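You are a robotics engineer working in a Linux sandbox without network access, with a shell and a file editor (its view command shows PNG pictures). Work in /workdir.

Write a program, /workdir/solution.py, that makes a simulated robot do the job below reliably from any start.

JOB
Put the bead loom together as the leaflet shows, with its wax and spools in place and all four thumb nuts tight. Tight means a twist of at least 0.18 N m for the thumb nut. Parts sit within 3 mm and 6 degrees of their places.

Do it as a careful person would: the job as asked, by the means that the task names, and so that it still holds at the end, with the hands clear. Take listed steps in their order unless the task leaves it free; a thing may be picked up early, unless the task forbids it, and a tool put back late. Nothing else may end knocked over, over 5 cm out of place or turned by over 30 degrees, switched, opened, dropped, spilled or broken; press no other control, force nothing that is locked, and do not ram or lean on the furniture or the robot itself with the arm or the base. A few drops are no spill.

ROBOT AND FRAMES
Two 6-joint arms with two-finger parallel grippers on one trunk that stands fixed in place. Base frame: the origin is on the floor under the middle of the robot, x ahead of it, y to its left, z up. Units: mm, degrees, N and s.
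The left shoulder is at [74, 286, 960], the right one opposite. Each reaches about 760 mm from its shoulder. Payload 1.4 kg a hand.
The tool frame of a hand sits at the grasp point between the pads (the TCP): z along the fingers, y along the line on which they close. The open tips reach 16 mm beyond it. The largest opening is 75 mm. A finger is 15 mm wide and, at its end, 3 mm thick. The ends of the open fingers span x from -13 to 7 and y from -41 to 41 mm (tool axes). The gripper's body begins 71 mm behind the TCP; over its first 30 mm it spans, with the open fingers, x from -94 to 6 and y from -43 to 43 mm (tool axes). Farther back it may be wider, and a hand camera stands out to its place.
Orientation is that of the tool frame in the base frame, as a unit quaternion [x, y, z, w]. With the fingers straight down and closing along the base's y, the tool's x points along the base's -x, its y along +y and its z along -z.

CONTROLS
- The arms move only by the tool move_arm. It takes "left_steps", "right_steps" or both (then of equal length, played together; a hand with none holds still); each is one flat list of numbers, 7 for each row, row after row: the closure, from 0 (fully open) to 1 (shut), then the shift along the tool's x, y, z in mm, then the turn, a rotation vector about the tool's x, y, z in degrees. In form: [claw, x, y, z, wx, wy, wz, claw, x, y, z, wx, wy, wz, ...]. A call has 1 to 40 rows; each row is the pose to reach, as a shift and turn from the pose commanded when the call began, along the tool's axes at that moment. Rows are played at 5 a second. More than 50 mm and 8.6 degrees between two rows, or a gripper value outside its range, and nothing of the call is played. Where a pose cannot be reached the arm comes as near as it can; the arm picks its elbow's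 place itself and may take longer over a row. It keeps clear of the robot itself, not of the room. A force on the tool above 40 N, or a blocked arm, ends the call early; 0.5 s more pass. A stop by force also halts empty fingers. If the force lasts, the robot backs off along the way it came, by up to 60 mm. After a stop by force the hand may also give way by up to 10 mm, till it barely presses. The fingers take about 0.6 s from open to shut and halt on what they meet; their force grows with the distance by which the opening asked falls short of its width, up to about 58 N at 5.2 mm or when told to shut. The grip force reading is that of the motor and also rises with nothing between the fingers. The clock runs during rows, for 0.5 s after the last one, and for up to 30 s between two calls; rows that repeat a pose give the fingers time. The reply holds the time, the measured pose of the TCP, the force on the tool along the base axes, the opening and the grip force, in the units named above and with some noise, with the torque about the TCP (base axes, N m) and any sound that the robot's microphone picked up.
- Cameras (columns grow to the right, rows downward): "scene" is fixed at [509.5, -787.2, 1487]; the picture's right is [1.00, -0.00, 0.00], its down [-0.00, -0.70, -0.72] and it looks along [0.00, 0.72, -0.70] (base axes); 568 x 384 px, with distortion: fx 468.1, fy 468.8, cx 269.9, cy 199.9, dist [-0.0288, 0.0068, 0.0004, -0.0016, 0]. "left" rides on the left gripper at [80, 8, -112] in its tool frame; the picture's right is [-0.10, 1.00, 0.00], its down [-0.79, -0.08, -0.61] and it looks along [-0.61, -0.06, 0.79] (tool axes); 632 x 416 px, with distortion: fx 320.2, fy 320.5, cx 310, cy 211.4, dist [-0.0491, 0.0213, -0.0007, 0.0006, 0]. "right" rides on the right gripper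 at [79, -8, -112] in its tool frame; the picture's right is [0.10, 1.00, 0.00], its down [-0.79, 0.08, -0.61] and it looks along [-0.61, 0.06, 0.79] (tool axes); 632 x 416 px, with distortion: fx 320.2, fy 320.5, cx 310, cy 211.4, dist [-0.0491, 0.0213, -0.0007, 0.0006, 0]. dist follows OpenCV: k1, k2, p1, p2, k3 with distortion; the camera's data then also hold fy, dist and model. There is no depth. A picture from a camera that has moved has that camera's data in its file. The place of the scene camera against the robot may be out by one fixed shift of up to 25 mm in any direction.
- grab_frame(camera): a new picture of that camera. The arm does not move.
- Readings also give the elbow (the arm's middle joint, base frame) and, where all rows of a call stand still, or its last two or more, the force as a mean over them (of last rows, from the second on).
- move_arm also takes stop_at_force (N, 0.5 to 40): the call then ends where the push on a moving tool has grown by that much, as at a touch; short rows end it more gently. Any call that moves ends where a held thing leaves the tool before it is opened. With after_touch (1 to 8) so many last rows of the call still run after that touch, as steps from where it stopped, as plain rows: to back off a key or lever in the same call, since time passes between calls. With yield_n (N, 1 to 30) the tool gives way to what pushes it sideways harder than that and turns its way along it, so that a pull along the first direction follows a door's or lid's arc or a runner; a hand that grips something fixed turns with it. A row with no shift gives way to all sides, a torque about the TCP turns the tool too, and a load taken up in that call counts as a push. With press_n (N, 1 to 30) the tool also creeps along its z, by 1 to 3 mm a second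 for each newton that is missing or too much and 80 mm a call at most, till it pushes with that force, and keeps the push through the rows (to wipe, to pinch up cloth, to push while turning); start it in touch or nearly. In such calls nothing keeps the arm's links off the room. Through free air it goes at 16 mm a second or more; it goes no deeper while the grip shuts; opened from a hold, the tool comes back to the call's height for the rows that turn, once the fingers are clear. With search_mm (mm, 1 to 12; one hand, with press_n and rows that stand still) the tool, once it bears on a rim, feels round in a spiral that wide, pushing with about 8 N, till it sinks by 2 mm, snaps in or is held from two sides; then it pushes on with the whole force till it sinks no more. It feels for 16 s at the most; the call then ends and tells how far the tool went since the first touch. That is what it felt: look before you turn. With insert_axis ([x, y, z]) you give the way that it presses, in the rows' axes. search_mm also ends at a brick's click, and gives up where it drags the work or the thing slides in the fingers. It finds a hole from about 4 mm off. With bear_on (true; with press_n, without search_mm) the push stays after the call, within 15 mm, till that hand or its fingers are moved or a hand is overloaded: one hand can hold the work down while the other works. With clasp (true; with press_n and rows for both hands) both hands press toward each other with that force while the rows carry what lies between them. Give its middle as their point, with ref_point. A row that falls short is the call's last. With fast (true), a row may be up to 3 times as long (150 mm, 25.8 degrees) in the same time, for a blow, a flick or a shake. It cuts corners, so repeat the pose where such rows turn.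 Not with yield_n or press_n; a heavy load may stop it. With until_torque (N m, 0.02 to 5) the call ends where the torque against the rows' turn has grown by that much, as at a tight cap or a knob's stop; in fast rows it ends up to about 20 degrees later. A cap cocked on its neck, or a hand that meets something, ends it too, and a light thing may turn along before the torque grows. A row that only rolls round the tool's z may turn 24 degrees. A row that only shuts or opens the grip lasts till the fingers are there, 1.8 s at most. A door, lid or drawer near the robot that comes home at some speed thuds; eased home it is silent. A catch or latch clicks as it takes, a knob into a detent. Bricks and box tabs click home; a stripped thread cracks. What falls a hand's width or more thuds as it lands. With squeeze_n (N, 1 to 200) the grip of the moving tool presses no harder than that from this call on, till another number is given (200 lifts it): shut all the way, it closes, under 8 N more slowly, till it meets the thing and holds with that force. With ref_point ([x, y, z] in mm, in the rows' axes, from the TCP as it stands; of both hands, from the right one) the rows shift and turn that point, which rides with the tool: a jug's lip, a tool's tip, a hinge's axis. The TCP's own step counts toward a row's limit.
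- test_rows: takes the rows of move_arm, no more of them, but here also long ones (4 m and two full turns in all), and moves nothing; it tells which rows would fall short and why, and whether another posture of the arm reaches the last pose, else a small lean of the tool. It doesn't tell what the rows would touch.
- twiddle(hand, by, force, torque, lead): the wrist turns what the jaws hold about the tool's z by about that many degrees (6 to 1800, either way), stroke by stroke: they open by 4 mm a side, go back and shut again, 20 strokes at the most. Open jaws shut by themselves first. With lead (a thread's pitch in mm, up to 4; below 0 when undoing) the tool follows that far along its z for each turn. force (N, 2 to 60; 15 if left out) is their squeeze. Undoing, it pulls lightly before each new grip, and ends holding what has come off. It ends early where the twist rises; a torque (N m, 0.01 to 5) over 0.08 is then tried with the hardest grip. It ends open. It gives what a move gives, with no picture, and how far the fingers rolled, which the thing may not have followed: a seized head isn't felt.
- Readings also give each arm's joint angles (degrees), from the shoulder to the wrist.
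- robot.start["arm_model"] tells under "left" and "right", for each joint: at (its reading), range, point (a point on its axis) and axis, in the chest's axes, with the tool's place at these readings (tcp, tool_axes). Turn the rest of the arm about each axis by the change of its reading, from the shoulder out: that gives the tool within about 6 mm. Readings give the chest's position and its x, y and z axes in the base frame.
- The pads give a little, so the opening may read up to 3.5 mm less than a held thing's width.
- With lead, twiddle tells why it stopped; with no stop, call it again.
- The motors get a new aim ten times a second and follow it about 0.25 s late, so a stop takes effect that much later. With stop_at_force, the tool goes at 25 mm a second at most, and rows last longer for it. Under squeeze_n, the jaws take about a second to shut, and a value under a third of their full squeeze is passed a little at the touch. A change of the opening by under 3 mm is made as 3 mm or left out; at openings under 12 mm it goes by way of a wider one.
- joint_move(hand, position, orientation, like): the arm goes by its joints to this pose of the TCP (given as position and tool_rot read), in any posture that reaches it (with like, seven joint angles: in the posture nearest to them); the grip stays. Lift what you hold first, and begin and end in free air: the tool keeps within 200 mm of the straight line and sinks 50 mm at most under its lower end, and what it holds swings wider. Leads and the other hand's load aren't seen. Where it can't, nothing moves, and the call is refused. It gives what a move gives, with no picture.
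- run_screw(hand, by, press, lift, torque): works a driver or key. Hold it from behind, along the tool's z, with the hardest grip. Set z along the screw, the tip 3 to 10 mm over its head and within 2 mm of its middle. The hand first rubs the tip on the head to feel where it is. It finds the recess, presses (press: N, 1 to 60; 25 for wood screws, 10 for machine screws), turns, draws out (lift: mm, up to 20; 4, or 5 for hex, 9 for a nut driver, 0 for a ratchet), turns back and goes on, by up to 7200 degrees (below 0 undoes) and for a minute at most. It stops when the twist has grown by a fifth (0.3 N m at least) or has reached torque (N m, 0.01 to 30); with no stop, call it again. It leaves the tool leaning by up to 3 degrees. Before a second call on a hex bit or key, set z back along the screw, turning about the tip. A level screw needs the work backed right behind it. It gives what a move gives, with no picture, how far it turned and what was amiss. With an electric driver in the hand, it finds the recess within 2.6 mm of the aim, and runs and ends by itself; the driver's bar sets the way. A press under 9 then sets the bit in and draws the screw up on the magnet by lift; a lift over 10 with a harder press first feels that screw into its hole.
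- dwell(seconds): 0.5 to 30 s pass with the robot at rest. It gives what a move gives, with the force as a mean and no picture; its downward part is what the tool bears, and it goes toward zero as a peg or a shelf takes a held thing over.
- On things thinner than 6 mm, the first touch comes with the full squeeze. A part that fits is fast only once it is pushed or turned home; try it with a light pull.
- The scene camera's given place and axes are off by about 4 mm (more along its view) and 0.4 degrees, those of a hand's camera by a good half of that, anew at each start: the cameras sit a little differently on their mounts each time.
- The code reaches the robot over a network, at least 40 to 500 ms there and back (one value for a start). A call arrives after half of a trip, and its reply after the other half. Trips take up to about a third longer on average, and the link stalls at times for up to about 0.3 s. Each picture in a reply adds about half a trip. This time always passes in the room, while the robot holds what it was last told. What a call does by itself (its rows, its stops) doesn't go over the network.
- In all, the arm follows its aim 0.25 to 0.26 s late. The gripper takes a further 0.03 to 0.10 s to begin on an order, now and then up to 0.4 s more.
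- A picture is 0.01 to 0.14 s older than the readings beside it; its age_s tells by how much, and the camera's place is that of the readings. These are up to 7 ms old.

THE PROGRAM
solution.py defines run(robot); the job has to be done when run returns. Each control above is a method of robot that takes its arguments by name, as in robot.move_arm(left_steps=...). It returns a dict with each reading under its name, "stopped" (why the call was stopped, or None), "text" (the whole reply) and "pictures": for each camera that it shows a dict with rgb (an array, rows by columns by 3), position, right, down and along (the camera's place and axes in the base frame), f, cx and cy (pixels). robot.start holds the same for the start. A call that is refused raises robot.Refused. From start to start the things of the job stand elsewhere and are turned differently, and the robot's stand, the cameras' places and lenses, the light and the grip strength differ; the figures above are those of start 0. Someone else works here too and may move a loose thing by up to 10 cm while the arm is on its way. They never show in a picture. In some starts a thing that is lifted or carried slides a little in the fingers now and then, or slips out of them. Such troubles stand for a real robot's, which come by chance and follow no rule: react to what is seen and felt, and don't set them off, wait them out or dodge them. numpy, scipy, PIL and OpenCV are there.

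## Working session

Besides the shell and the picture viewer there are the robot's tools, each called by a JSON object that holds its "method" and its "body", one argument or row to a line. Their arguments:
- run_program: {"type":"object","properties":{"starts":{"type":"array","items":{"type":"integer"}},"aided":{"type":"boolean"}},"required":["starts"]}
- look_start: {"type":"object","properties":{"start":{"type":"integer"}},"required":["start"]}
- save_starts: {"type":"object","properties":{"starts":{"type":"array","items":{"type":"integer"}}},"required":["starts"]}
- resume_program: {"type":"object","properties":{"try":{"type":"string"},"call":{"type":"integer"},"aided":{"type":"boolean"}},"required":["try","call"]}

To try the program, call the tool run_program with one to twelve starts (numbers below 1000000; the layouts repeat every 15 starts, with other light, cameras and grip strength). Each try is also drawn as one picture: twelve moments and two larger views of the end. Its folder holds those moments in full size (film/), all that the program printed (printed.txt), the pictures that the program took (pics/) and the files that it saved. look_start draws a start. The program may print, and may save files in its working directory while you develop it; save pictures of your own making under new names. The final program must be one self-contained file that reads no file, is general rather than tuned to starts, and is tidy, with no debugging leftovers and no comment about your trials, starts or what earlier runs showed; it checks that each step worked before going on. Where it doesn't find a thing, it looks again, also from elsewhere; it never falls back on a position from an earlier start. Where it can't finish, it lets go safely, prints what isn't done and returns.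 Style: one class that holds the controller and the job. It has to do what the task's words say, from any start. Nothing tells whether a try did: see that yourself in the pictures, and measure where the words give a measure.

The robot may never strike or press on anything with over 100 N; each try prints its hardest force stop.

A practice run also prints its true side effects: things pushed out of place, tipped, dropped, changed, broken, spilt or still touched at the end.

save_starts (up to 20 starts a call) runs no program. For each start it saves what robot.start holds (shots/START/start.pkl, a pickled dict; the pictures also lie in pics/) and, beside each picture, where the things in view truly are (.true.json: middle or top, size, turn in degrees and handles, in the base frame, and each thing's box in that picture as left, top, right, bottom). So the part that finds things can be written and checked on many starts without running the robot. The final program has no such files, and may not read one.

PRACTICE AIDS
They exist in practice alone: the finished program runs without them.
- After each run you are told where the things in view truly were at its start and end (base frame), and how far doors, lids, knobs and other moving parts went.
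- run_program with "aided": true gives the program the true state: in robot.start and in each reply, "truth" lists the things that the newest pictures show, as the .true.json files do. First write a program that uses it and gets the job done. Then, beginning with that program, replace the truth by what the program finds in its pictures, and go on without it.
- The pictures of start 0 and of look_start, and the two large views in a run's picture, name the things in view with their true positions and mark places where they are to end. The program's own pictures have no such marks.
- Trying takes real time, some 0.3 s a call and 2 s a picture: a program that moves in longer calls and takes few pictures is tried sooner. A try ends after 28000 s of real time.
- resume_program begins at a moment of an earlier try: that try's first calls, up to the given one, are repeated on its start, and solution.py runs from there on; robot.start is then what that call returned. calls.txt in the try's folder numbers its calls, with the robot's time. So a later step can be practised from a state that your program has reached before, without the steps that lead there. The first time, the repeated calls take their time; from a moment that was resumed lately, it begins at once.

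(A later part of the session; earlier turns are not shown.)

```bash
cd /workdir && sed -n 1,330p src/60_motion.py
```

```text
# ---------------------------------------------------------------------------------------- robot

STEPS = ("wax", "spool", "side", "roller", "comb", "nut")
ON_TABLE = [kind for kind in COUNTS if kind != "roller"]
SQUEEZE = dict(wax=18.0, spool=22.0, side=50.0, roller=35.0, comb=40.0, nut=30.0)
NUT_SQUEEZE, SEATED_TORQUE, TIGHT_TORQUE, LAST_STROKE = 46.0, 0.24, 0.26, 56.0
# A dying shake of the joints, which leaves each in the middle of its friction.
SHAKE = np.outer([1, -0.8, 0.6, -0.45, 0.3, -0.15, 0], [0.5, 0.5, -0.6, 1, 1, 1])
# Where to try next when a part doesn't find its way in: along the pads and across them.
WANDER = ((0, 0), (0, 0), (-2.5, 0), (2.5, 0), (0, 2), (0, -2), (-5, 0), (5, 0))


class Setback(Exception):
    """A step didn't go as planned; it may be tried again."""


class Deadlock(Exception):
    """Trying again is of no use."""


class LoomBuilder:
    """Holds the controller and the job."""

    def __init__(self, robot):
        self.robot, self.reply = robot, robot.start
        self.world = new_world(robot.start)
        self.aims = dict(self.world.read)
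        self.openings = dict.fromkeys(HANDS, FULL_OPENING)
        self.searches = dict.fromkeys(COUNTS, 0)
        self.errand = (None, None)

    # ------------------------------------------------------------------------------------ moving

    def play(self, hand, aims, openings=None, **options):
        """Moves through poses as the arm reads them; tells whether it came through without a stop."""
        aims = np.array(aims).reshape(-1, 4, 4)
        openings = np.broadcast_to(self.openings[hand] if openings is None else openings, len(aims))
        while len(aims):
            rows = np.c_[1 - openings / FULL_OPENING, untwist(inverse(self.aims[hand]) @ aims)][:40]
            count = np.argmax(np.append(np.linalg.norm(rows[:, 4:], axis=1) > 165, True))
            self.reply = self.robot.move_arm(**{hand + "_steps": rows[:count].ravel().tolist()}, **options)
            note_readings(self.world, self.reply)
            self.aims[hand], self.openings[hand] = aims[count - 1], openings[count - 1]
            if self.reply["stopped"] or "out of reach" in self.reply["text"]:
                self.aims[hand] = self.world.read[hand]
                return False
            aims, openings = aims[count:], openings[count:]
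        return True

    def grip(self, hand, opening, **options):
        self.play(hand, [self.aims[hand]] * 2, opening, **options)

    def grips(self, hand, kind):
        """Tells whether the fingers stand as far apart as when they hold such a part."""
        return abs(self.world.opening[hand] + 1 - grips_for(kind).width) < 4.5

    def held(self, hand):
        return next((part for part in self.world.parts if part.known and part.parent == hand), None)

    def travel(self, hand, goal, opening=None):
        """Takes the tool through free air to a true pose."""
        world, load, self.errand = self.world, self.held(hand), (hand, goal)
        opening = self.openings[hand] if opening is None else opening
        points = hand_points(max(opening, world.opening[hand]))
        if load:
            points = np.vstack([points, carry(inverse(where(world, hand)) @ where(world, load), part_points(load.kind))])
        corners = route(world, hand, height_maps(world), points, self.aims[hand], reading_for(world, hand, goal))
        if corners is None:
            raise Setback("there is no clear way for the hand")
        legs = [joint_path(world.arms[hand], leg, 42.0, 8.0) for leg in zip(corners, corners[1:])]
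        if not self.play(hand, np.concatenate([np.concatenate([leg, leg[-1:]]) for leg in legs])[:-1], opening):
            raise Setback("the arm was stopped on its way")

    def slide(self, hand, goal, step=12.0, shake=0.0):
        """Takes the tool straight to a true pose, and shakes it there if asked."""
        arm, self.errand = self.world.arms[hand], (hand, goal)
        aims = blend(self.aims[hand], reading_for(self.world, hand, goal), step)
        if shake:
            aims = np.concatenate([aims, forward(arm, joints_for(arm, aims[-1])[0] + shake * SHAKE)[0]])
        if not self.play(hand, aims):
            raise Setback("the arm was stopped")

    def settle(self, hand, goal):
        """Brings the tool to rest at a true pose in free air; what it then lacks is made up for from here on."""
        for _ in range(3):
            self.slide(hand, goal, shake=1.0)
            miss = untwist(inverse(self.aims[hand]) @ self.world.read[hand])
            if np.linalg.norm(miss[:3]) > 4 and self.reply[hand + "_contact_force"][2] > 5:
                raise Setback("the hand bears on something")
            self.aims[hand] = self.aims[hand] @ twist(0.7 * miss)
            if np.linalg.norm(miss[:3]) < 3.5 and np.linalg.norm(miss[3:]) < 1.2:
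                return

    def reach(self, hand, goal, leeway=1.5):
        """Takes the tool straight down to a true pose among the parts; where friction holds it off, it comes down anew."""
        self.slide(hand, goal, 8.0)
        for allowed in (leeway, 2.8, 3.5):
            miss = goal[:3, 3] - where(self.world, hand)[:3, 3]
            if np.linalg.norm(miss) > allowed:
                self.play(hand, shift(np.clip(0.85 * miss, -6, 6) + np.outer([6, 6, 0], Z)) @ self.aims[hand])

    def above(self, hand, goal, height):
        """The pose that far over the goal, or as far as the arm can."""
        raised = shift(np.linspace(0, height, 12)[:, None] * Z) @ goal
        slack = slack_at(self.world, hand, raised)
        fine = (slack > 1.5) & (np.minimum.accumulate(slack) > min(slack[0], 0) - 4)
        return raised[np.flatnonzero(fine).max(initial=0)]

    def stance(self, hand, swivel, radius, height, lean):
        """A pose in free air, swivelled outwards from straight ahead as far as walls allow; it leans more if the wrist needs that."""
        world, yaws = self.world, (swivel - np.arange(0, 60, 5.0)) * (1 if hand == "left" else -1)
        tools = standing(*world.arms[hand].base[:2], yaws, height)[:, None] @ shift(radius * X) @ pointing(0, lean + np.arange(0, 30, 2.0))
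        tools = tools[:, np.argmax(slack_at(world, hand, tools[0]) > 3)]
        return tools[np.argmax(room(height_maps(world), tools, hand_points(FULL_OPENING)))]

    def park(self, hand):
        goal = self.stance(hand, 45, 250, 1000, 0)
        if np.linalg.norm(goal[:3, 3] - where(self.world, hand)[:3, 3]) > 40:
            self.travel(hand, goal)

    def make_way_for(self, hand):
        self.park(HANDS[1 - HANDS.index(hand)])

    # ------------------------------------------------------------------------------------ seeing

    def look(self, camera, kinds=(), picture=None):
        """Takes a picture, follows the known parts in it and looks for missed ones and those of the given kinds."""
        world = self.world
        view = prepare(world, picture or self.robot.grab_frame(camera=camera)["pictures"][camera], camera)
        if camera in world.unmounted and not self.held(camera) and fit_fingers(world, view, camera):
            world.unmounted.remove(camera)
        follow_parts(world, view)
        kinds = {*kinds, *(part.kind for part in world.parts if part.known and part.parent is None and part.fit and part.misses)}
        kinds = [kind for kind in kinds if camera != "scene" or not SHAPES[kind].round]
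        discover(world, view, kinds)
        for part in world.parts:
            if part.kind in kinds and part.kind in STEPS and part.misses and not part.known:
                recheck(world, view, part)
        map_table(world, view)
        return view

    def glance(self, hand, swivel, radius, height, kinds):
        self.make_way_for(hand)
        self.travel(hand, self.stance(hand, swivel, radius, height, -4), SHUT)
        self.look(hand, kinds)

    def look_over(self, kinds):
        """Looks at the whole table, with the arms out of the way."""
        for hand in HANDS:
            self.park(hand)
        self.look("scene", kinds)

    def survey(self):
        """Looks for the parts from over the table."""
        world = self.world
        for hand, swivels in (("left", (-45, -15, 20)), ("right", (-40, 0, 35))):
            for swivel in swivels:
                with suppress(Setback):
                    self.glance(hand, swivel, 290, 975, ON_TABLE)
        self.look_over(ON_TABLE)
        for kind in ("bed", "rest"):
            self.search(kind, lambda: getattr(world, kind).known)
        with suppress(Setback):
            self.search("nut", lambda: all(part.known for part in world.parts if part.kind == "nut"))
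        for roller, slot in zip([part for part in world.parts if part.kind == "roller"], REST_SLOTS):
            set_part(world, roller, world.rest, slot, [3, 0.7, 0.5, 0, 0.3, 0.5])

    def look_at(self, hand, point, roll, kinds):
        """Looks at a point from as steeply above as the arm can, with the point beside the fingers in the picture."""
        world, arm = self.world, self.world.arms[hand]
        aim = world.mounts[hand][:3, 3] + 310 * unit(np.array([-0.35, 0.0, 1.0]))
        yaw = np.degrees(np.arctan2(*(point - arm.base)[1::-1]))
        tools = shift(point) @ pointing(yaw, np.arange(-12, 46, 2.0), roll) @ shift(-aim)
        tools = tools[(slack_at(world, hand, tools) > 6) & (room(height_maps(world), tools, hand_points(SHUT)) == len(MARGINS))]
        if not len(tools):
            raise Setback("the hand can't get there to look")
        self.make_way_for(hand)
        self.travel(hand, tools[0], SHUT)
        self.look(hand, kinds)

    def search(self, kind, found):
        """Looks for a kind of part from one place after another, first where one was lost."""
        if found():
            return
        world, roll = self.world, (0, 50, -50)[self.searches[kind] % 3]
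        lost = [where(world, part)[:2, 3] for part in world.parts if part.kind == kind and not part.known and part.misses]
        spots = [np.array([x, y]) for x in (300.0, 470.0, 640.0) for y in (-90, 90, -270, 270, -450, 450, -630, 630)]
        spots = [spot for spot in spots if np.count_nonzero(np.abs(GROUND[world.bare][:, :2] - spot).max(axis=1) < 90) > 12]
        if lost:
            spots = lost + sorted(spots, key=lambda spot: np.linalg.norm(spot - lost[0]))
        for number, spot in enumerate(spots):
            empty = [hand for hand in HANDS if not self.held(hand)]
            for hand in sorted(empty, key=lambda hand: np.linalg.norm(world.arms[hand].base[:2] - spot))[:2 if number < 5 else 1]:
                with suppress(Setback):
                    self.look_at(hand, np.append(spot, TABLE), roll, [kind])
                if found():
                    return
        self.searches[kind] += 1
        self.look_over([kind])
        if not found():
            raise (Setback if self.searches[kind] < 3 else Deadlock)(f"a {kind} can't be found")

    def confirm_bed(self):
        """Tells whether the last picture showed the bed where it should be; if not, finds it anew."""
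        bed = self.world.bed
        if not bed.fit or bed.fit.count < 80 or bed.fit.support > 0.36:
            return True
        lose(self.world, bed)
        self.look_over(["bed"])
        self.search("bed", lambda: bed.known)
        return False

    def watch_load(self, move):
        """Makes sure that the part is still in the hand, and measures how it sits there."""
        if not self.grips(move.hand, move.part.kind):
            lose(self.world, move.part)
            raise Setback(f"the {move.part.kind} isn't in the hand")
        self.look(move.hand)

    # --------------------------------------------------------------------------- taking and placing

    def approach(self, move):
        """Brings the fingers down to the part, looking twice on the way; returns the pose that they were to take."""
        world, hand, part = self.world, move.hand, move.part
        planned, clear = where(world, part) @ move.take, max(part.model.body[3], 14.0)
        self.make_way_for(hand)
        self.travel(hand, self.above(hand, planned, clear + 45), move.opening)
        for height in (clear + 8, None):
            loosen(world, part, on_table(2.0, 0.1 if part.model.round else 1.5))
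            self.look(hand, [part.kind] if part.parent is None else [])
            if part.misses:
                lose(world, part)
                raise Setback(f"the {part.kind} isn't where it was")
            goal = where(world, part) @ move.take
            change = untwist(inverse(planned) @ goal)
            if np.linalg.norm(change[:3]) > 15 or np.linalg.norm(change[3:]) > 8:
                raise Setback(f"the {part.kind} stands elsewhere")
            if height:
                self.settle(hand, self.above(hand, goal, height))
        self.reach(hand, goal)
        return goal

    def drag(self, move):
        """Draws the part along the table and looks where it has got to."""
        world, hand, part = self.world, move.hand, move.part
        self.approach(move)
        lose(world, part, move.place)
        self.slide(hand, move.place @ move.take, 7.0)
        self.slide(hand, self.above(hand, move.place @ move.take, 50))
        self.search(part.kind, lambda: part.known)

    def take(self, move):
        """Grips the part and lifts it clear."""
        world, hand, part = self.world, move.hand, move.part
        goal = self.approach(move)
        miss = untwist(inverse(where(world, hand)) @ goal) * [1, 0, 1, 0, 1, 0]
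        self.grip(hand, 0.0, squeeze_n=SQUEEZE[part.kind])
        askew = abs(move.take[0, 1]) if part.kind == "comb" else 0.0
        set_part(world, part, hand, twist(miss) @ inverse(move.grip), [1.0 + 10 * askew, 0.5, 1.0, 1.5, 1.0, 1.0])
        self.lift(hand, part)
        self.watch_load(move)

    def lift(self, hand, part):
        """Raises a gripped part; one that reaches under the arms' platform is first drawn out sideways."""
        tool = where(self.world, hand)
        covered = PLATFORM_TOP[:, 0].max() + 12 - carry(where(self.world, part), part.model.corners)[:, 0].min()
        if covered > 0:
            across = tool[:3, 1] * [1, 1, 0] / tool[0, 1] if abs(tool[0, 1]) > 0.6 else X
            self.slide(hand, shift(18 * Z) @ tool, 6.0)
            tool = shift(covered * across) @ tool
            self.slide(hand, shift(18 * Z) @ tool, 8.0)
        self.slide(hand, self.above(hand, tool, max(part.model.body[3], 14.0) + 30), 10.0)

    def tool_for(self, move, height=0.0):
        """The tool's pose that holds the part, as it now sits in the hand, this far over its place."""
        world = self.world
        tools = alike_tools(move.part.kind, inverse(where(world, move.hand)) @ where(world, move.part))
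        tool = tools[np.argmax(np.einsum("nij,ij->n", tools[:, :3, :3], move.put[:3, :3]))]
        return shift(height * Z) @ where(world, move.parent) @ move.place @ tool

    def departure(self, move):
        return departure(move.part.kind, inverse(where(self.world, move.parent) @ move.place) @ where(self.world, move.part))

    def check_hold(self, move):
        """Makes sure that the hand can still set the part in its place, however it has slid in the fingers."""
        world, tool = self.world, self.tool_for(move)
        slid = untwist(inverse(where(world, move.parent) @ move.place @ move.put) @ tool)
        if np.abs(slid).max() > 5 and np.isinf(effort(world, move.hand, height_maps(world), tool, hand_points(move.width + 7), 20)):
            raise Setback(f"the {move.part.kind} has slid too far in the fingers")

    def bring(self, move):
        """Carries the part over its place and lowers it all the way; where it stands on a rim, tries again a little aside."""
        entry = ENTRY[move.part.kind] if move.parent else 0.0
        closing = unit((move.place @ move.put)[:3, 1] * [1, 1, 0])
        for along, across in WANDER:
            aim = changed(move, place=shift(along * np.cross(closing, Z) + across * closing) @ move.place)
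            if self.hover(aim, entry):
                if self.lower(aim, entry) or move.parent is None:
                    return
                self.slide(move.hand, self.above(move.hand, where(self.world, move.hand), entry + 20 - self.departure(aim)[1]), 6.0)
        raise Setback(f"the {move.part.kind} doesn't go into its place")

    def hover(self, move, entry):
        """Brings the part to rest just over its way in; tells whether the bed stood where it was believed to."""
        world, hand = self.world, move.hand
        self.check_hold(move)
        high = self.above(hand, self.tool_for(move), entry + 28)
        if np.linalg.norm((high - where(world, hand))[:2, 3]) > 15:
            self.travel(hand, high)
        loosen(world, world.bed, on_table(1.0, 0.3))
        self.watch_load(move)
        if not self.confirm_bed() or np.linalg.norm((self.tool_for(move) - high)[:2, 3]) > 25:
            return False
        for _ in range(3):
            self.check_hold(move)
            self.settle(hand, self.above(hand, self.tool_for(move), entry + 12))
            self.watch_load(move)
            if self.departure(move)[0] < 2.5:
                break
        return True

    def lower(self, move, entry):
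        """Lets the part down under a light push, steering and shaking it in; tells whether it came home."""
        world, trim, lowest, stalls = self.world, np.zeros(3), np.inf, 0
        while True:
            miss = (where(world, move.part) - where(world, move.parent) @ move.place)[:3, 3]
            height, aside, entered = miss[2], miss * [1, 1, 0], miss[2] < entry - 3
            lowest, stalls = (height, 0) if height < lowest - 1.5 else (lowest, stalls + 1)
```

```bash
cd /workdir && sed -n '331,$p' src/60_motion.py
```

```text
            if height < 1.2 or (stalls > 1 and height < np.clip(entry / 2, 3, 4)):
                return True
            if stalls > (7 if entered else 2):
                return False
            if not entered or (stalls and np.linalg.norm(aside) > 1.5):
                trim = np.clip(trim - 0.7 * aside, -6, 6)
            level = max(height - (15 if entered else 7.5 + stalls / 2), -4.5 - stalls)
            self.slide(move.hand, shift(trim) @ self.tool_for(move, level), 3.5, 0.8 + stalls / 8 if stalls else 0.0)
            if stalls % 2:
                loosen(world, world.bed, on_table(0.5, 0.2))
                self.watch_load(move)

    def release(self, move):
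        """Lets go, backs off and checks that the part sits where it should."""
        world, hand, part = self.world, move.hand, move.part
        self.grip(hand, move.width + 9)
        hand_over(world, part, move.parent)
        loosen(world, part, [1, 1, 1, 2, 2, 1])
        loosen(world, world.bed, on_table(1.0, 0.5))
        self.slide(hand, self.above(hand, where(world, hand), max(part.model.body[3], 14.0) + 25), 12.0)
        self.look(hand)
        if move.parent is None:
            return
        for roll in (0, 60, -60):
            sideways, upwards, angle = self.departure(move)
            if part.seen and sideways < 6 and upwards < 3 and angle < 6:
                return fit_in(world, part, move.place)
            loosen(world, part, [1.5, 1.5, 1.5, 3, 3, 2])
            with suppress(Setback):
                self.look_at(hand, where(world, part)[:3, 3], roll, [])
        hand_over(world, part, None)
        raise Setback(f"the {part.kind} doesn't sit in its place")

    def set_aside(self, hand):
        """Puts what the hand holds on a free spot of the table."""
        world, part = self.world, self.held(hand)
        width, maps = grips_for(part.kind).width, height_maps(world)
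        tools = alike_tools(part.kind, inverse(where(world, hand)) @ where(world, part))
        tools, spots = tools[::1 + len(tools) // 24], free_spots(world, part.kind, maps, 40)
        costs = effort(world, hand, maps, spots[:, None] @ tools, hand_points(width + 9), 25)
        if not np.isfinite(costs).any():
            raise Setback(f"there is no free spot for the {part.kind}")
        spot, tool = np.unravel_index(np.argmin(costs), costs.shape)
        move = Record(hand=hand, part=part, parent=None, place=spots[spot], put=tools[tool], width=width)
        self.bring(move)
        self.release(move)

    def recover(self):
        """After a setback: raises the hands and empties them."""
        world = self.world
        for hand in HANDS:
            load = self.held(hand)
            if load and not self.grips(hand, load.kind):
                lose(world, load)
            if not self.held(hand) and self.openings[hand] == 0:
                self.grip(hand, min(world.opening[hand] + 12, FULL_OPENING))
            tool = where(world, hand)
            if tool[2, 3] < TABLE + 150:
                self.settle(hand, self.above(hand, tool, TABLE + 160 - tool[2, 3]))
            if self.held(hand):
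                self.set_aside(hand)

    # ---------------------------------------------------------------------------------- thumb nuts

    def stroke(self, hand, nut, tools, squeeze, last):
        """Grips a nut, turns it along the tool poses and swings the open fingers back.

        A running stroke ends where the twist rises; a last stroke goes on while the fingers slip.
        Tells whether the nut resisted.
        """
        world = self.world
        loosen(world, world.bed, on_table(0.7, 0.4))
        loosen(world, nut, [0, 0, 0.3, 0, 0, 0])
        self.look(hand)
        tools = shift(-1.5 * Z) @ where(world, nut) @ (tools[:int(LAST_STROKE / STROKE_STEP) + 1] if last else tools)
        self.reach(hand, tools[0], 2.8)
        self.grip(hand, 0.0, squeeze_n=squeeze)
        rows, resisted = reading_for(world, hand, shift(-Z) @ tools[:0:-2 if last else -4][::-1]), False
        if self.grips(hand, "nut"):
            through = self.play(hand, rows) if last else self.play(hand, rows, until_torque=SEATED_TORQUE, fast=True)
            resisted = through and self.reply[hand + "_wrist_torque"][2] > TIGHT_TORQUE if last else not through
        done = np.argmax(np.einsum("nij,ij->n", tools[:, :3, :3], where(world, hand)[:3, :3]))
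        resisted = resisted and self.grips(hand, "nut")
        nut.turned += done * STROKE_STEP * self.grips(hand, "nut")
        nut.base[2, 3] = seats("nut")[0][2, 3] - min(nut.turned / 360 * NUT_PITCH, NUT_TRAVEL)
        back = reading_for(world, hand, shift(6 * Z) @ tools[:done + 1:6][::-1])
        if not self.play(hand, [self.aims[hand], *back], NUT_OPENING, fast=True):
            raise Setback("the hand was stopped at a nut")
        return resisted

    def tighten(self, nut):
        """Runs a nut down its stud and draws it tight; both the count of its turns and the twist have to show that."""
        world, full = self.world, 360 * NUT_TRAVEL / NUT_PITCH
        seat = standing(*nut.base[:2, 3], 0, seats("nut")[0][2, 3] - NUT_TRAVEL)
        plan = strokes_for(world, height_maps(world, [nut]), where(world, world.bed) @ seat)
        hand, span, resisted = plan.hand, (len(plan.tools) - 1) * STROKE_STEP, 0
        if span < 36:
            raise Setback("a nut can't be reached for turning")
        self.make_way_for(hand)
        self.travel(hand, self.above(hand, where(world, nut) @ plan.tools[0], 30), NUT_OPENING)
        self.look(hand)
        if not self.confirm_bed():
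            raise Setback("the bed stands elsewhere")
        self.settle(hand, self.above(hand, where(world, nut) @ plan.tools[0], 14))
        for number in range(10 + int(1.2 * max(full - nut.turned, 0) / span)):
            overdue = nut.turned > full + 200
            last = resisted > 0 or (overdue and number % 2 == 1)
            resisted = resisted + 1 if self.stroke(hand, nut, plan.tools, 200.0 if overdue else NUT_SQUEEZE, last) else 0
            if last and resisted and (nut.turned > full + 20 or resisted > 3):
                fit_in(world, nut, seat)
                return self.slide(hand, self.above(hand, where(world, hand), 30))
        raise Setback("a nut doesn't come tight")

    # ------------------------------------------------------------------------------------ the job

    def advance(self, kind):
        """Does the next thing for this step of the leaflet; tells whether there was any."""
        world = self.world
        parts = [part for part in world.parts if part.kind == kind]
        slack = [part for part in parts if part.parent is world.bed]
        if not world.bed.known:
            self.search("bed", lambda: world.bed.known)
        elif slack:
            self.tighten(slack[0])
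        elif parts and not any(part.known for part in parts):
            self.search(kind, lambda: any(part.known for part in parts))
        elif parts:
            move = (kind == "side" and plan_clearing(world)) or plan_move(world, kind)
            if not np.isfinite(move.cost):
                lose(world, move.part)
                raise Setback(f"a {kind} can't be reached")
            if move.grip is None:
                self.drag(move)
            else:
                self.take(move)
                self.bring(move)
                self.release(move)
        else:
            return False
        return True

    def persist(self, action, patience):
        """Repeats an action till it has nothing more to do, or has gone wrong too often."""
        setbacks, troubled = 0, False
        while True:
            try:
                if troubled:
                    self.recover()
                troubled = False
                if not action():
                    return
            except (Setback, self.robot.Refused) as setback:
                setbacks, troubled = setbacks + 1, True
                print(f"Setback: {setback}.")
                self.world.mishaps.append(self.errand)
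                if setbacks > patience:
                    raise

    def undone(self):
        """What is still missing from the loom."""
        world = self.world
        missing = [f"{len(free_seats(world, kind))} x {kind} not in place" for kind in STEPS if free_seats(world, kind)]
        slack = sum(part.kind == "nut" for part in world.parts)
        return missing + [f"{slack} x nut not tight"] * (slack > 0)

    def build(self):
        for camera in ("scene", *HANDS):
            self.look(camera, ON_TABLE, self.robot.start["pictures"][camera])
        try:
            self.persist(self.survey, 3)
            for kind in STEPS:
                self.persist(lambda: self.advance(kind), 4 + 2 * COUNTS[kind])
        except (Setback, Deadlock, self.robot.Refused) as setback:
            print(f"Giving up: {setback}.")
        for action in (self.recover, lambda: self.park("left"), lambda: self.park("right")):
            try:
                action()
            except (Setback, self.robot.Refused) as setback:
                print(f"While withdrawing: {setback}.")
        print("Not done: " + "; ".join(self.undone()) + "." if self.undone() else "The loom is assembled.")


def run(robot):
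    LoomBuilder(robot).build()
```

```bash
cd /workdir && cat dev/trace.py dev/build.sh dev/wrap.py dev/resume.py dev/noturn.py dev/full.py dev/ed.py dev/brief.sh; echo ------; cat dev/p3.py; echo -----; cat dev/show.py; ls runs | tail -20
```

```text
import functools, os
SHOW=dict(take=0,bring=0,release=0,lower=1,tighten=0,recover=0,set_aside=0,search=None,survey=0,glance=None)
def _sup(b): return ' '.join(f'{p.kind[:3]}{p.fit.support*100:.0f}{"" if p.seen else "!"}' for p in b.world.parts if p.fit and p.known)
def _truth(b,part):
    P=where(b.world,part)[:3,3]; T=b.robot.things(part.kind)
    return min(T,key=lambda t:np.linalg.norm(np.array(t[0][:2])-P[:2])) if T else None
def _n(b): return len(b.robot.log)-1+getattr(b,'n0',0)
def _rel(b,m):
    T=inverse(where(b.world,m.parent)@m.place)@where(b.world,m.part); k=m.part.kind
    return f'{T[:3,3].round(1)} a{departure(k,T)[2]:.1f}'
_last={}
def TRACE(*a):
    if a[0]=='load': _last['load']=a[1:]
    elif a[0]=='align' and a[2]>max(a[1]+.08,.42): print('        align %.2f -> %.2f'%a[1:3],a[3].round(1),a[4])
class Traced(LoomBuilder):
    skip_turning=False; stop_after=None
    def say(s,*a): print(f'[{_n(s)} {s.robot.clock:.0f}s]',*a,flush=True)
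    def checkpoint(s,name):
        pickle.dump({k:v for k,v in vars(s).items() if k not in('robot','reply')}|{'n0':_n(s)},open(f'ck_{_n(s)}.pkl','wb')); s.say('CHECKPOINT',name)
    def survey(s):
        if hasattr(s,'n0'): return
        super().survey(); s.say('SURVEY',[(p.kind,*where(s.world,p)[:2,3].round().astype(int).tolist()) for p in s.world.parts if p.known],'unknown',[p.kind for p in s.world.parts if not p.known])
    def advance(s,kind):
        if s.stop_after and STEPS.index(kind)>STEPS.index(s.stop_after): return False
        if free_seats(s.world,kind) or kind=='nut': s.checkpoint(kind)
        return super().advance(kind)
    def look(s,camera,kinds=(),picture=None):
        if picture is not None and hasattr(s,'n0'): return
        v=super().look(camera,kinds,picture)
        if not hasattr(s.robot,'beliefs'): s.robot.beliefs={}
        s.robot.beliefs[len(s.robot.log)-1]=(camera,camera_pose(s.world,camera),[(p.kind,where(s.world,p),p.seen,p.fit.support if p.fit else None) for p in s.world.parts if p.known])
        return v
    def take(s,m):
        y=m.take[:3,1]
        s.say(f'TAKE {m.part.kind} {m.hand} cost {m.cost:.1f} lean {tilt(m.grip):.0f} grip {m.grip[:3,3].round()} askew {"" if m.part.model.round else np.degrees(np.arcsin(y[[0,2]])).round()} at {where(s.world,m.part)[:3,3].round()} -> {"seat" if m.parent else "SPOT"} {m.place[:2,3].round()} true',_truth(s,m.part))
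        super().take(m); s.say('  taken, width',s.world.opening[m.hand],_truth(s,m.part))
    def drag(s,m):
        s.say(f'DRAG {m.hand} cost {m.cost:.1f} lean {tilt(m.take):.0f} at {where(s.world,m.part)[:3,3].round()} -> {m.place[:2,3].round()} joints',joints_for(s.world.arms[m.hand],where(s.world,m.part)@m.take)[0].round(),'true',_truth(s,m.part))
        super().drag(m); s.say('  dragged to',where(s.world,m.part)[:3,3].round(),heading(where(s.world,m.part)).round(),_truth(s,m.part))
    def reach(s,hand,goal,*a):
        n=_n(s); super().reach(hand,goal,*a)
        s.say('  reached in',_n(s)-n,_sup(s),'err',(where(s.world,hand)[:3,3]-goal[:3,3]).round(1),'elbow %.0f'%joints_for(s.world.arms[hand],s.world.read[hand])[0][2])
    def watch_load(s,m):
        super().watch_load(m); p=m.part
        s.say('    load',' '.join(f'{b:.2f}/{c}'+'*'*(a==_last['load'][1]) for a,b,c in _last['load'][0]) if p.fit else None,'' if p.seen else 'UNSEEN','in hand',untwist(m.grip@p.base@twist(s.world.mean[p.slot])).round(1) if hasattr(m,'grip') else '','rel',_rel(s,m),'bed',f'{s.world.bed.fit.support:.2f}' if s.world.bed.fit else None,_truth(s,p))
    def settle(s,hand,goal):
        n=_n(s); super().settle(hand,goal)
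        if _n(s)-n>1: s.say('      settled in',_n(s)-n,'F',s.reply[hand+'_contact_force'])
    def slide(s,hand,goal,step=12.0,shake=0.0):
        super().slide(hand,goal,step,shake)
        m=getattr(s,'lowering',None)
        if m: s.say('      down shake',shake,_rel(s,m),'F',s.reply[hand+'_contact_force'],_truth(s,m.part))
    def lower(s,m,e):
        s.lowering=m
        try: r=super().lower(m,e)
        finally: s.lowering=None
        if not r: s.say('  LOWER FAILED')
        return r
    def release(s,m):
        try: super().release(m)
        finally: s.say('  released',_sup(s),_truth(s,m.part),'bed',s.robot.things('bed'))
    def tighten(s,nut):
        s.say('TIGHTEN',_truth(s,nut)); s.turning=nut; y0=_truth(s,nut)
        try:
            super().tighten(nut)
            if s.skipped:
                w=s.world; nut.base=nut.base@shift(5*Z); w.bed.model=SHAPES['bed']
                for p in w.fitted: w.bed.model=joined(w.bed.model,p.model,p.base)
        finally:
            s.turning=0; s.look('scene'); y1=_truth(s,nut)
            s.say('  tightened',nut.turned,y1,'PAST SEAT',wrap(y0[1]-y1[1]) if y0 else None,'bed',s.robot.things('bed'))
    def stroke(s,hand,nut,tools,squeeze,last):
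        nut.strokes=getattr(nut,'strokes',0)+1
        s.skipped=s.skip_turning and len(tools)>52
        if s.skipped and nut.strokes>1: nut.turned=2300; return True
        return super().stroke(hand,nut,tools,squeeze,last)
    def play(s,hand,aims,openings=None,**o):
        r=super().play(hand,aims,openings,**o)
        if getattr(s,'turning',0) and s.openings[hand]==0 and 'squeeze_n' not in o: s.say(f'    stroke {hand} rows {len(aims)} {"run" if o else "LAST"} free {r} T',s.reply[hand+'_wrist_torque'],'F',s.reply[hand+'_contact_force'],'w',s.world.opening[hand],'z %.1f'%where(s.world,s.turning)[2,3],s.turning.turned,_truth(s,s.turning),s.robot.things('bed'))
        return r
def start_traced(robot,checkpoint=None,**flags):
    if checkpoint:
        b=Traced.__new__(Traced); vars(b).update(pickle.load(open(checkpoint,'rb'))); b.robot=robot; b.reply=robot.start; print('RESUMED',b.n0)
        w=b.world
        if not hasattr(w,'first_read'): w.first_read=dict(w.read); w.bare=np.pad(w.bare,((0,20),(20,20)))
        if not hasattr(w,'mishaps'): w.mishaps=[]
        if not hasattr(w,'fitted'):
            w.fitted=[]
            for p in w.parts: p.turned=0.0
        for p in w.parts+w.fitted: p.model=SHAPES[p.kind]
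        w.parts+=w.fitted; w.fitted=[]
        for p in list(w.parts):
            if p.parent is w.bed: fit_in(w,p,p.base)
    else: b=Traced(robot)
    vars(b).update(flags); return b
#!/bin/bash
# build.sh probe.py : sources + spy + probe -> solution.py
cd /workdir; cat src/*.py dev/wrap.py "$@" > solution.py; python3 -m py_compile solution.py && echo built


import pickle, time, traceback
np.set_printoptions(linewidth=200, suppress=True, precision=2)
KIND={'loom bed':'bed','thread wax':'wax','warp spool':'spool','loom side':'side','warp roller':'roller','comb bar':'comb','thumb nut':'nut','roller rest':'rest','leaflet':'leaflet'}
class Spy:
    def __init__(s, robot):
        s.robot=robot; s.start=robot.start; s.Refused=robot.Refused; s.log=[('start',{},robot.start)]; s.truth=robot.start.get('truth'); s.clock=0
    def __getattr__(s, name):
        f=getattr(s.robot,name)
        def call(**k):
            r=f(**k); s.log.append((name,k,r)); s.truth=r.get('truth') or s.truth; s.clock=r.get('clock',s.clock)
            n=note(r)
            if name!='grab_frame' and (n or r.get('stopped')): print(f'      [{len(s.log)-1}] {name}',r.get('stopped'),n)
            return r
        return call
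    def things(s,kind): return [(t['centre'],t['yaw'],t['tilt']) for t in s.truth or [] if KIND.get(t['name'])==kind]
def note(r):
    return [l for l in r['text'].split('\n') if l.strip() and not l.startswith(('left_','right_','chest','clock')) and 'joints allow' not in l]
def run(robot):
    spy=Spy(robot); spy.beliefs={}; T0=time.time()
    import sys,re; out=sys.stdout; sys.stdout=open('trace.txt','w')
    try: main(spy)
    except Exception: traceback.print_exc(file=sys.stdout)
    finally:
        sys.stdout.close(); sys.stdout=out
        for l in open('trace.txt'):
            if re.search('Setback|Giving|FAILED|move_arm|While|Not done|assembled|Error|line |NOTE',l) and 'torque grew' not in l: print(l.strip()[:150])
        for name,k,r in spy.log[1:]:
            for p in (r.get('pictures') or {}).values(): p['rgb']=cv2.imencode('.png',np.asarray(p['rgb']))[1]
        data=pickle.dumps((spy.log,vars(spy).get('beliefs')))
        for i in range(0,len(data),30000000): open('log.pkl'+('.%d'%(i//30000000) if i else ''),'wb').write(data[i:i+30000000])
        print('real time %.0f cpu %.0f'%(time.time()-T0,time.process_time()))
def main(robot): start_traced(robot,'/workdir/runs/024_start17/ck_594.pkl',skip_turning=False).build()
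def main(robot): start_traced(robot,skip_turning=True).build()
def main(robot): start_traced(robot).build()
def sub(f,a,b):
    f='/workdir/'+f; s=open(f).read(); assert s.count(a)==1,(f,a,s.count(a)); open(f,'w').write(s.replace(a,b))
def between(f,a,b,new):
    f='/workdir/'+f; s=open(f).read(); i=s.index(a); j=s.index(b,i+1); open(f,'w').write(s[:i]+new+s[j:])
G,S,M,F,P,O,T='src/10_geometry.py','src/20_shapes.py','src/30_matching.py','src/40_filter.py','src/50_planning.py','src/60_motion.py','dev/trace.py'
#!/bin/bash
# brief.sh RUN : the main lines of a trace
grep -E "TAKE|DRAG|dragged|released|Setback|Giving|FAILED|SURVEY|tightened|move_arm|While|Not done|assembled|real time|UNSEEN|Error|line " /workdir/runs/$1/trace.txt | cut -c1-${2:-190}
------
from lib import *
def scene(s,seed=None):
    st=start_of(s); w=new_world(st); T=layout(s)
    free={k:[p for p in w.parts if p.kind==k] for k in COUNTS}
    for t in T:
        k=KIND.get(t['name'])
        if k and k!='leaflet' and free[k]: set_part(w,free[k].pop(0),None,true_pose(t),np.zeros(6))
    lf=[t for t in T if t['name']=='leaflet']
    if lf: set_part(w,w.leaflet,None,standing(*lf[0]['centre'][:2],lf[0]['yaw'])@shift([0,-67,0]),np.zeros(6))
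    else:
        import os
        f=f'/workdir/v/leaflet_{s%15}.pkl'
        if not os.path.exists(f):
            w2=new_world(st)
            for c in ('scene',*HANDS):
                v=prepare(w2,st['pictures'][c],c); follow_parts(w2,v); discover(w2,v,['leaflet','bed'])
            pickle.dump(where(w2,w2.leaflet) if w2.leaflet.known else None,open(f,'wb'))
        L=pickle.load(open(f,'rb'))
        if L is not None: set_part(w,w.leaflet,None,L,np.zeros(6))
    for c in ('scene',*HANDS): map_table(w,prepare(w,st['pictures'][c],c))
    if seed is not None:
        r=np.random.default_rng(seed)
        for h in HANDS:
            sl=SLOTS[h]; w.mean[sl]=r.multivariate_normal(w.mean[sl],w.cov[sl,sl])
    return w
def simulate(s,seed=None):
    w=scene(s,seed); t0=time.time(); print('== layout',s,'leaflet',w.leaflet.known,where(w,w.leaflet)[:2,3].round())
    for kind in ENTRY:
        out=[]
        for _ in range(8):
            if not free_seats(w,kind): break
            m=(kind=='side' and plan_clearing(w)) or plan_move(w,kind); p=m.part
            if not np.isfinite(m.cost):
                out.append(f'STUCK {where(w,p)[:2,3].round()} take {[round(m.takes[h].costs.min(),1) for h in HANDS]} put {[round(m.puts[h].costs.min(),1) for h in HANDS]}'); m.parent=w.bed; m.place=free_seats(w,kind)[0]
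            elif m.grip is None: out.append(f'DRAG {m.hand} c{m.cost:.1f} l{tilt(m.take):.0f} {where(w,p)[:2,3].round()}->{m.place[:2,3].round()} j{joints_for(w.arms[m.hand],where(w,p)@m.take)[0].round()}')
            else:
                y=m.take[:3,1]
                out.append(f'{m.hand[0]} c{m.cost:.1f} l{tilt(m.grip):.0f} o{m.grip[0,3]:.0f} e{joints_for(w.arms[m.hand],where(w,p)@m.take)[0][2]:.0f}'+(f' k{np.degrees(np.arcsin(y[2])):.0f} y{np.degrees(np.arcsin(y[0])):.0f}' if kind in('side','comb') else '')+('' if m.parent else f' SPOT{m.place[:2,3].round()}'))
            if m.parent is None: set_part(w,p,None,m.place,np.zeros(6)); continue
            if kind=='nut':
                fit_in(w,p,m.place); seat=m.place@shift(-NUT_TRAVEL*Z)
                st=strokes_for(w,height_maps(w,[p]),where(w,w.bed)@seat); out[-1]+=f' [{st.hand} {len(st.tools)*4} l{tilt(st.tools[0]) if st.hand else 0:.0f}]'
                p.turned=1; fit_in(w,p,seat)
            else: fit_in(w,p,m.place)
        print('  ',kind,' | '.join(out),flush=True)
if __name__=='__main__':
    for s in sys.argv[1:] or map(str,range(15)):
        t=time.time(); simulate(*map(int,s.split(':'))); print('   time %.0f'%(time.time()-t))
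-----
"""show.py run call[,call..] [scale] [crop x0,y0,x1,y1] : pictures with the beliefs after each look"""
from lib import *
import os
def load_run(run):
    d=[x for x in sorted(glob.glob('/workdir/runs/*')) if os.path.basename(x).startswith(run)][0]
    log,bel=pickle.loads(b''.join(open(f,'rb').read() for f in sorted(glob.glob(d+'/log.pkl*'))))
    first=open((glob.glob(d+'/trace.txt')+[d+'/printed.txt'])[0]).read()
    import re
    m=re.search(r'RESUMED (\d+)',first); n0=int(m.group(1)) if m else 0
    return d,log,bel,n0
def picture(log,i,cam=None):
    name,k,r=log[i]; p=dict(r['pictures'][cam or k['camera']])
    if np.asarray(p['rgb']).ndim<3: p['rgb']=cv2.imdecode(p['rgb'],1)
    return p
def drawn(log,bel,i,k=2,draw=True):
    cam,C,parts=bel[i]; view=read_picture(picture(log,i,cam))
    im=cv2.resize(view.rgb[:,:,::-1],None,fx=k,fy=k,interpolation=cv2.INTER_CUBIC); back=inverse(C); S=[(SHAPES[p[0]],back@p[1]) for p in parts]
    for kind,P,seen,sup in parts if draw else []:
        _,px,_=visible_edges(view,SHAPES[kind],back@P,S,5.0)
        for u in px: cv2.circle(im,tuple(np.round(((u+.5)*k-.5)*16).astype(int)),18,(0,255,0) if seen else (255,0,255),-1,cv2.LINE_AA,4)
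        if len(px): cv2.putText(im,kind+(' %.2f'%sup if sup else ''),tuple(np.maximum(px.min(0)*k,12).astype(int)),0,.5,(0,0,0),1,cv2.LINE_AA)
    return im
if __name__=='__main__':
    d,log,bel,n0=load_run(sys.argv[1]); ims=[]
    k=float(sys.argv[3]) if len(sys.argv)>3 else 1.4
    for c in sys.argv[2].split(','):
        raw=c.endswith('r'); c=int(c.rstrip('r')); i=min(bel,key=lambda j:abs(j-(c-n0)+.1)); im=drawn(log,bel,i,k,not raw)
        if len(sys.argv)>4: x0,y0,x1,y1=[int(k*int(v)) for v in sys.argv[4].split(',')]; im=im[y0:y1,x0:x1].copy()
        cv2.putText(im,str(i+n0),(5,im.shape[0]-8),0,.7,(0,255,255),2); ims.append(im)
    sheet(ims,2 if len(ims)<=4 else 3)
027_start22
027_start23
028_start20
028_start24
028_start25
028_start26
028_start27
028_start28
028_start29
028_start30
029_start25
030_start13
031_start20
031_start25
031_start28
031_start31
031_start32
031_start33
031_start34
031_start35
```

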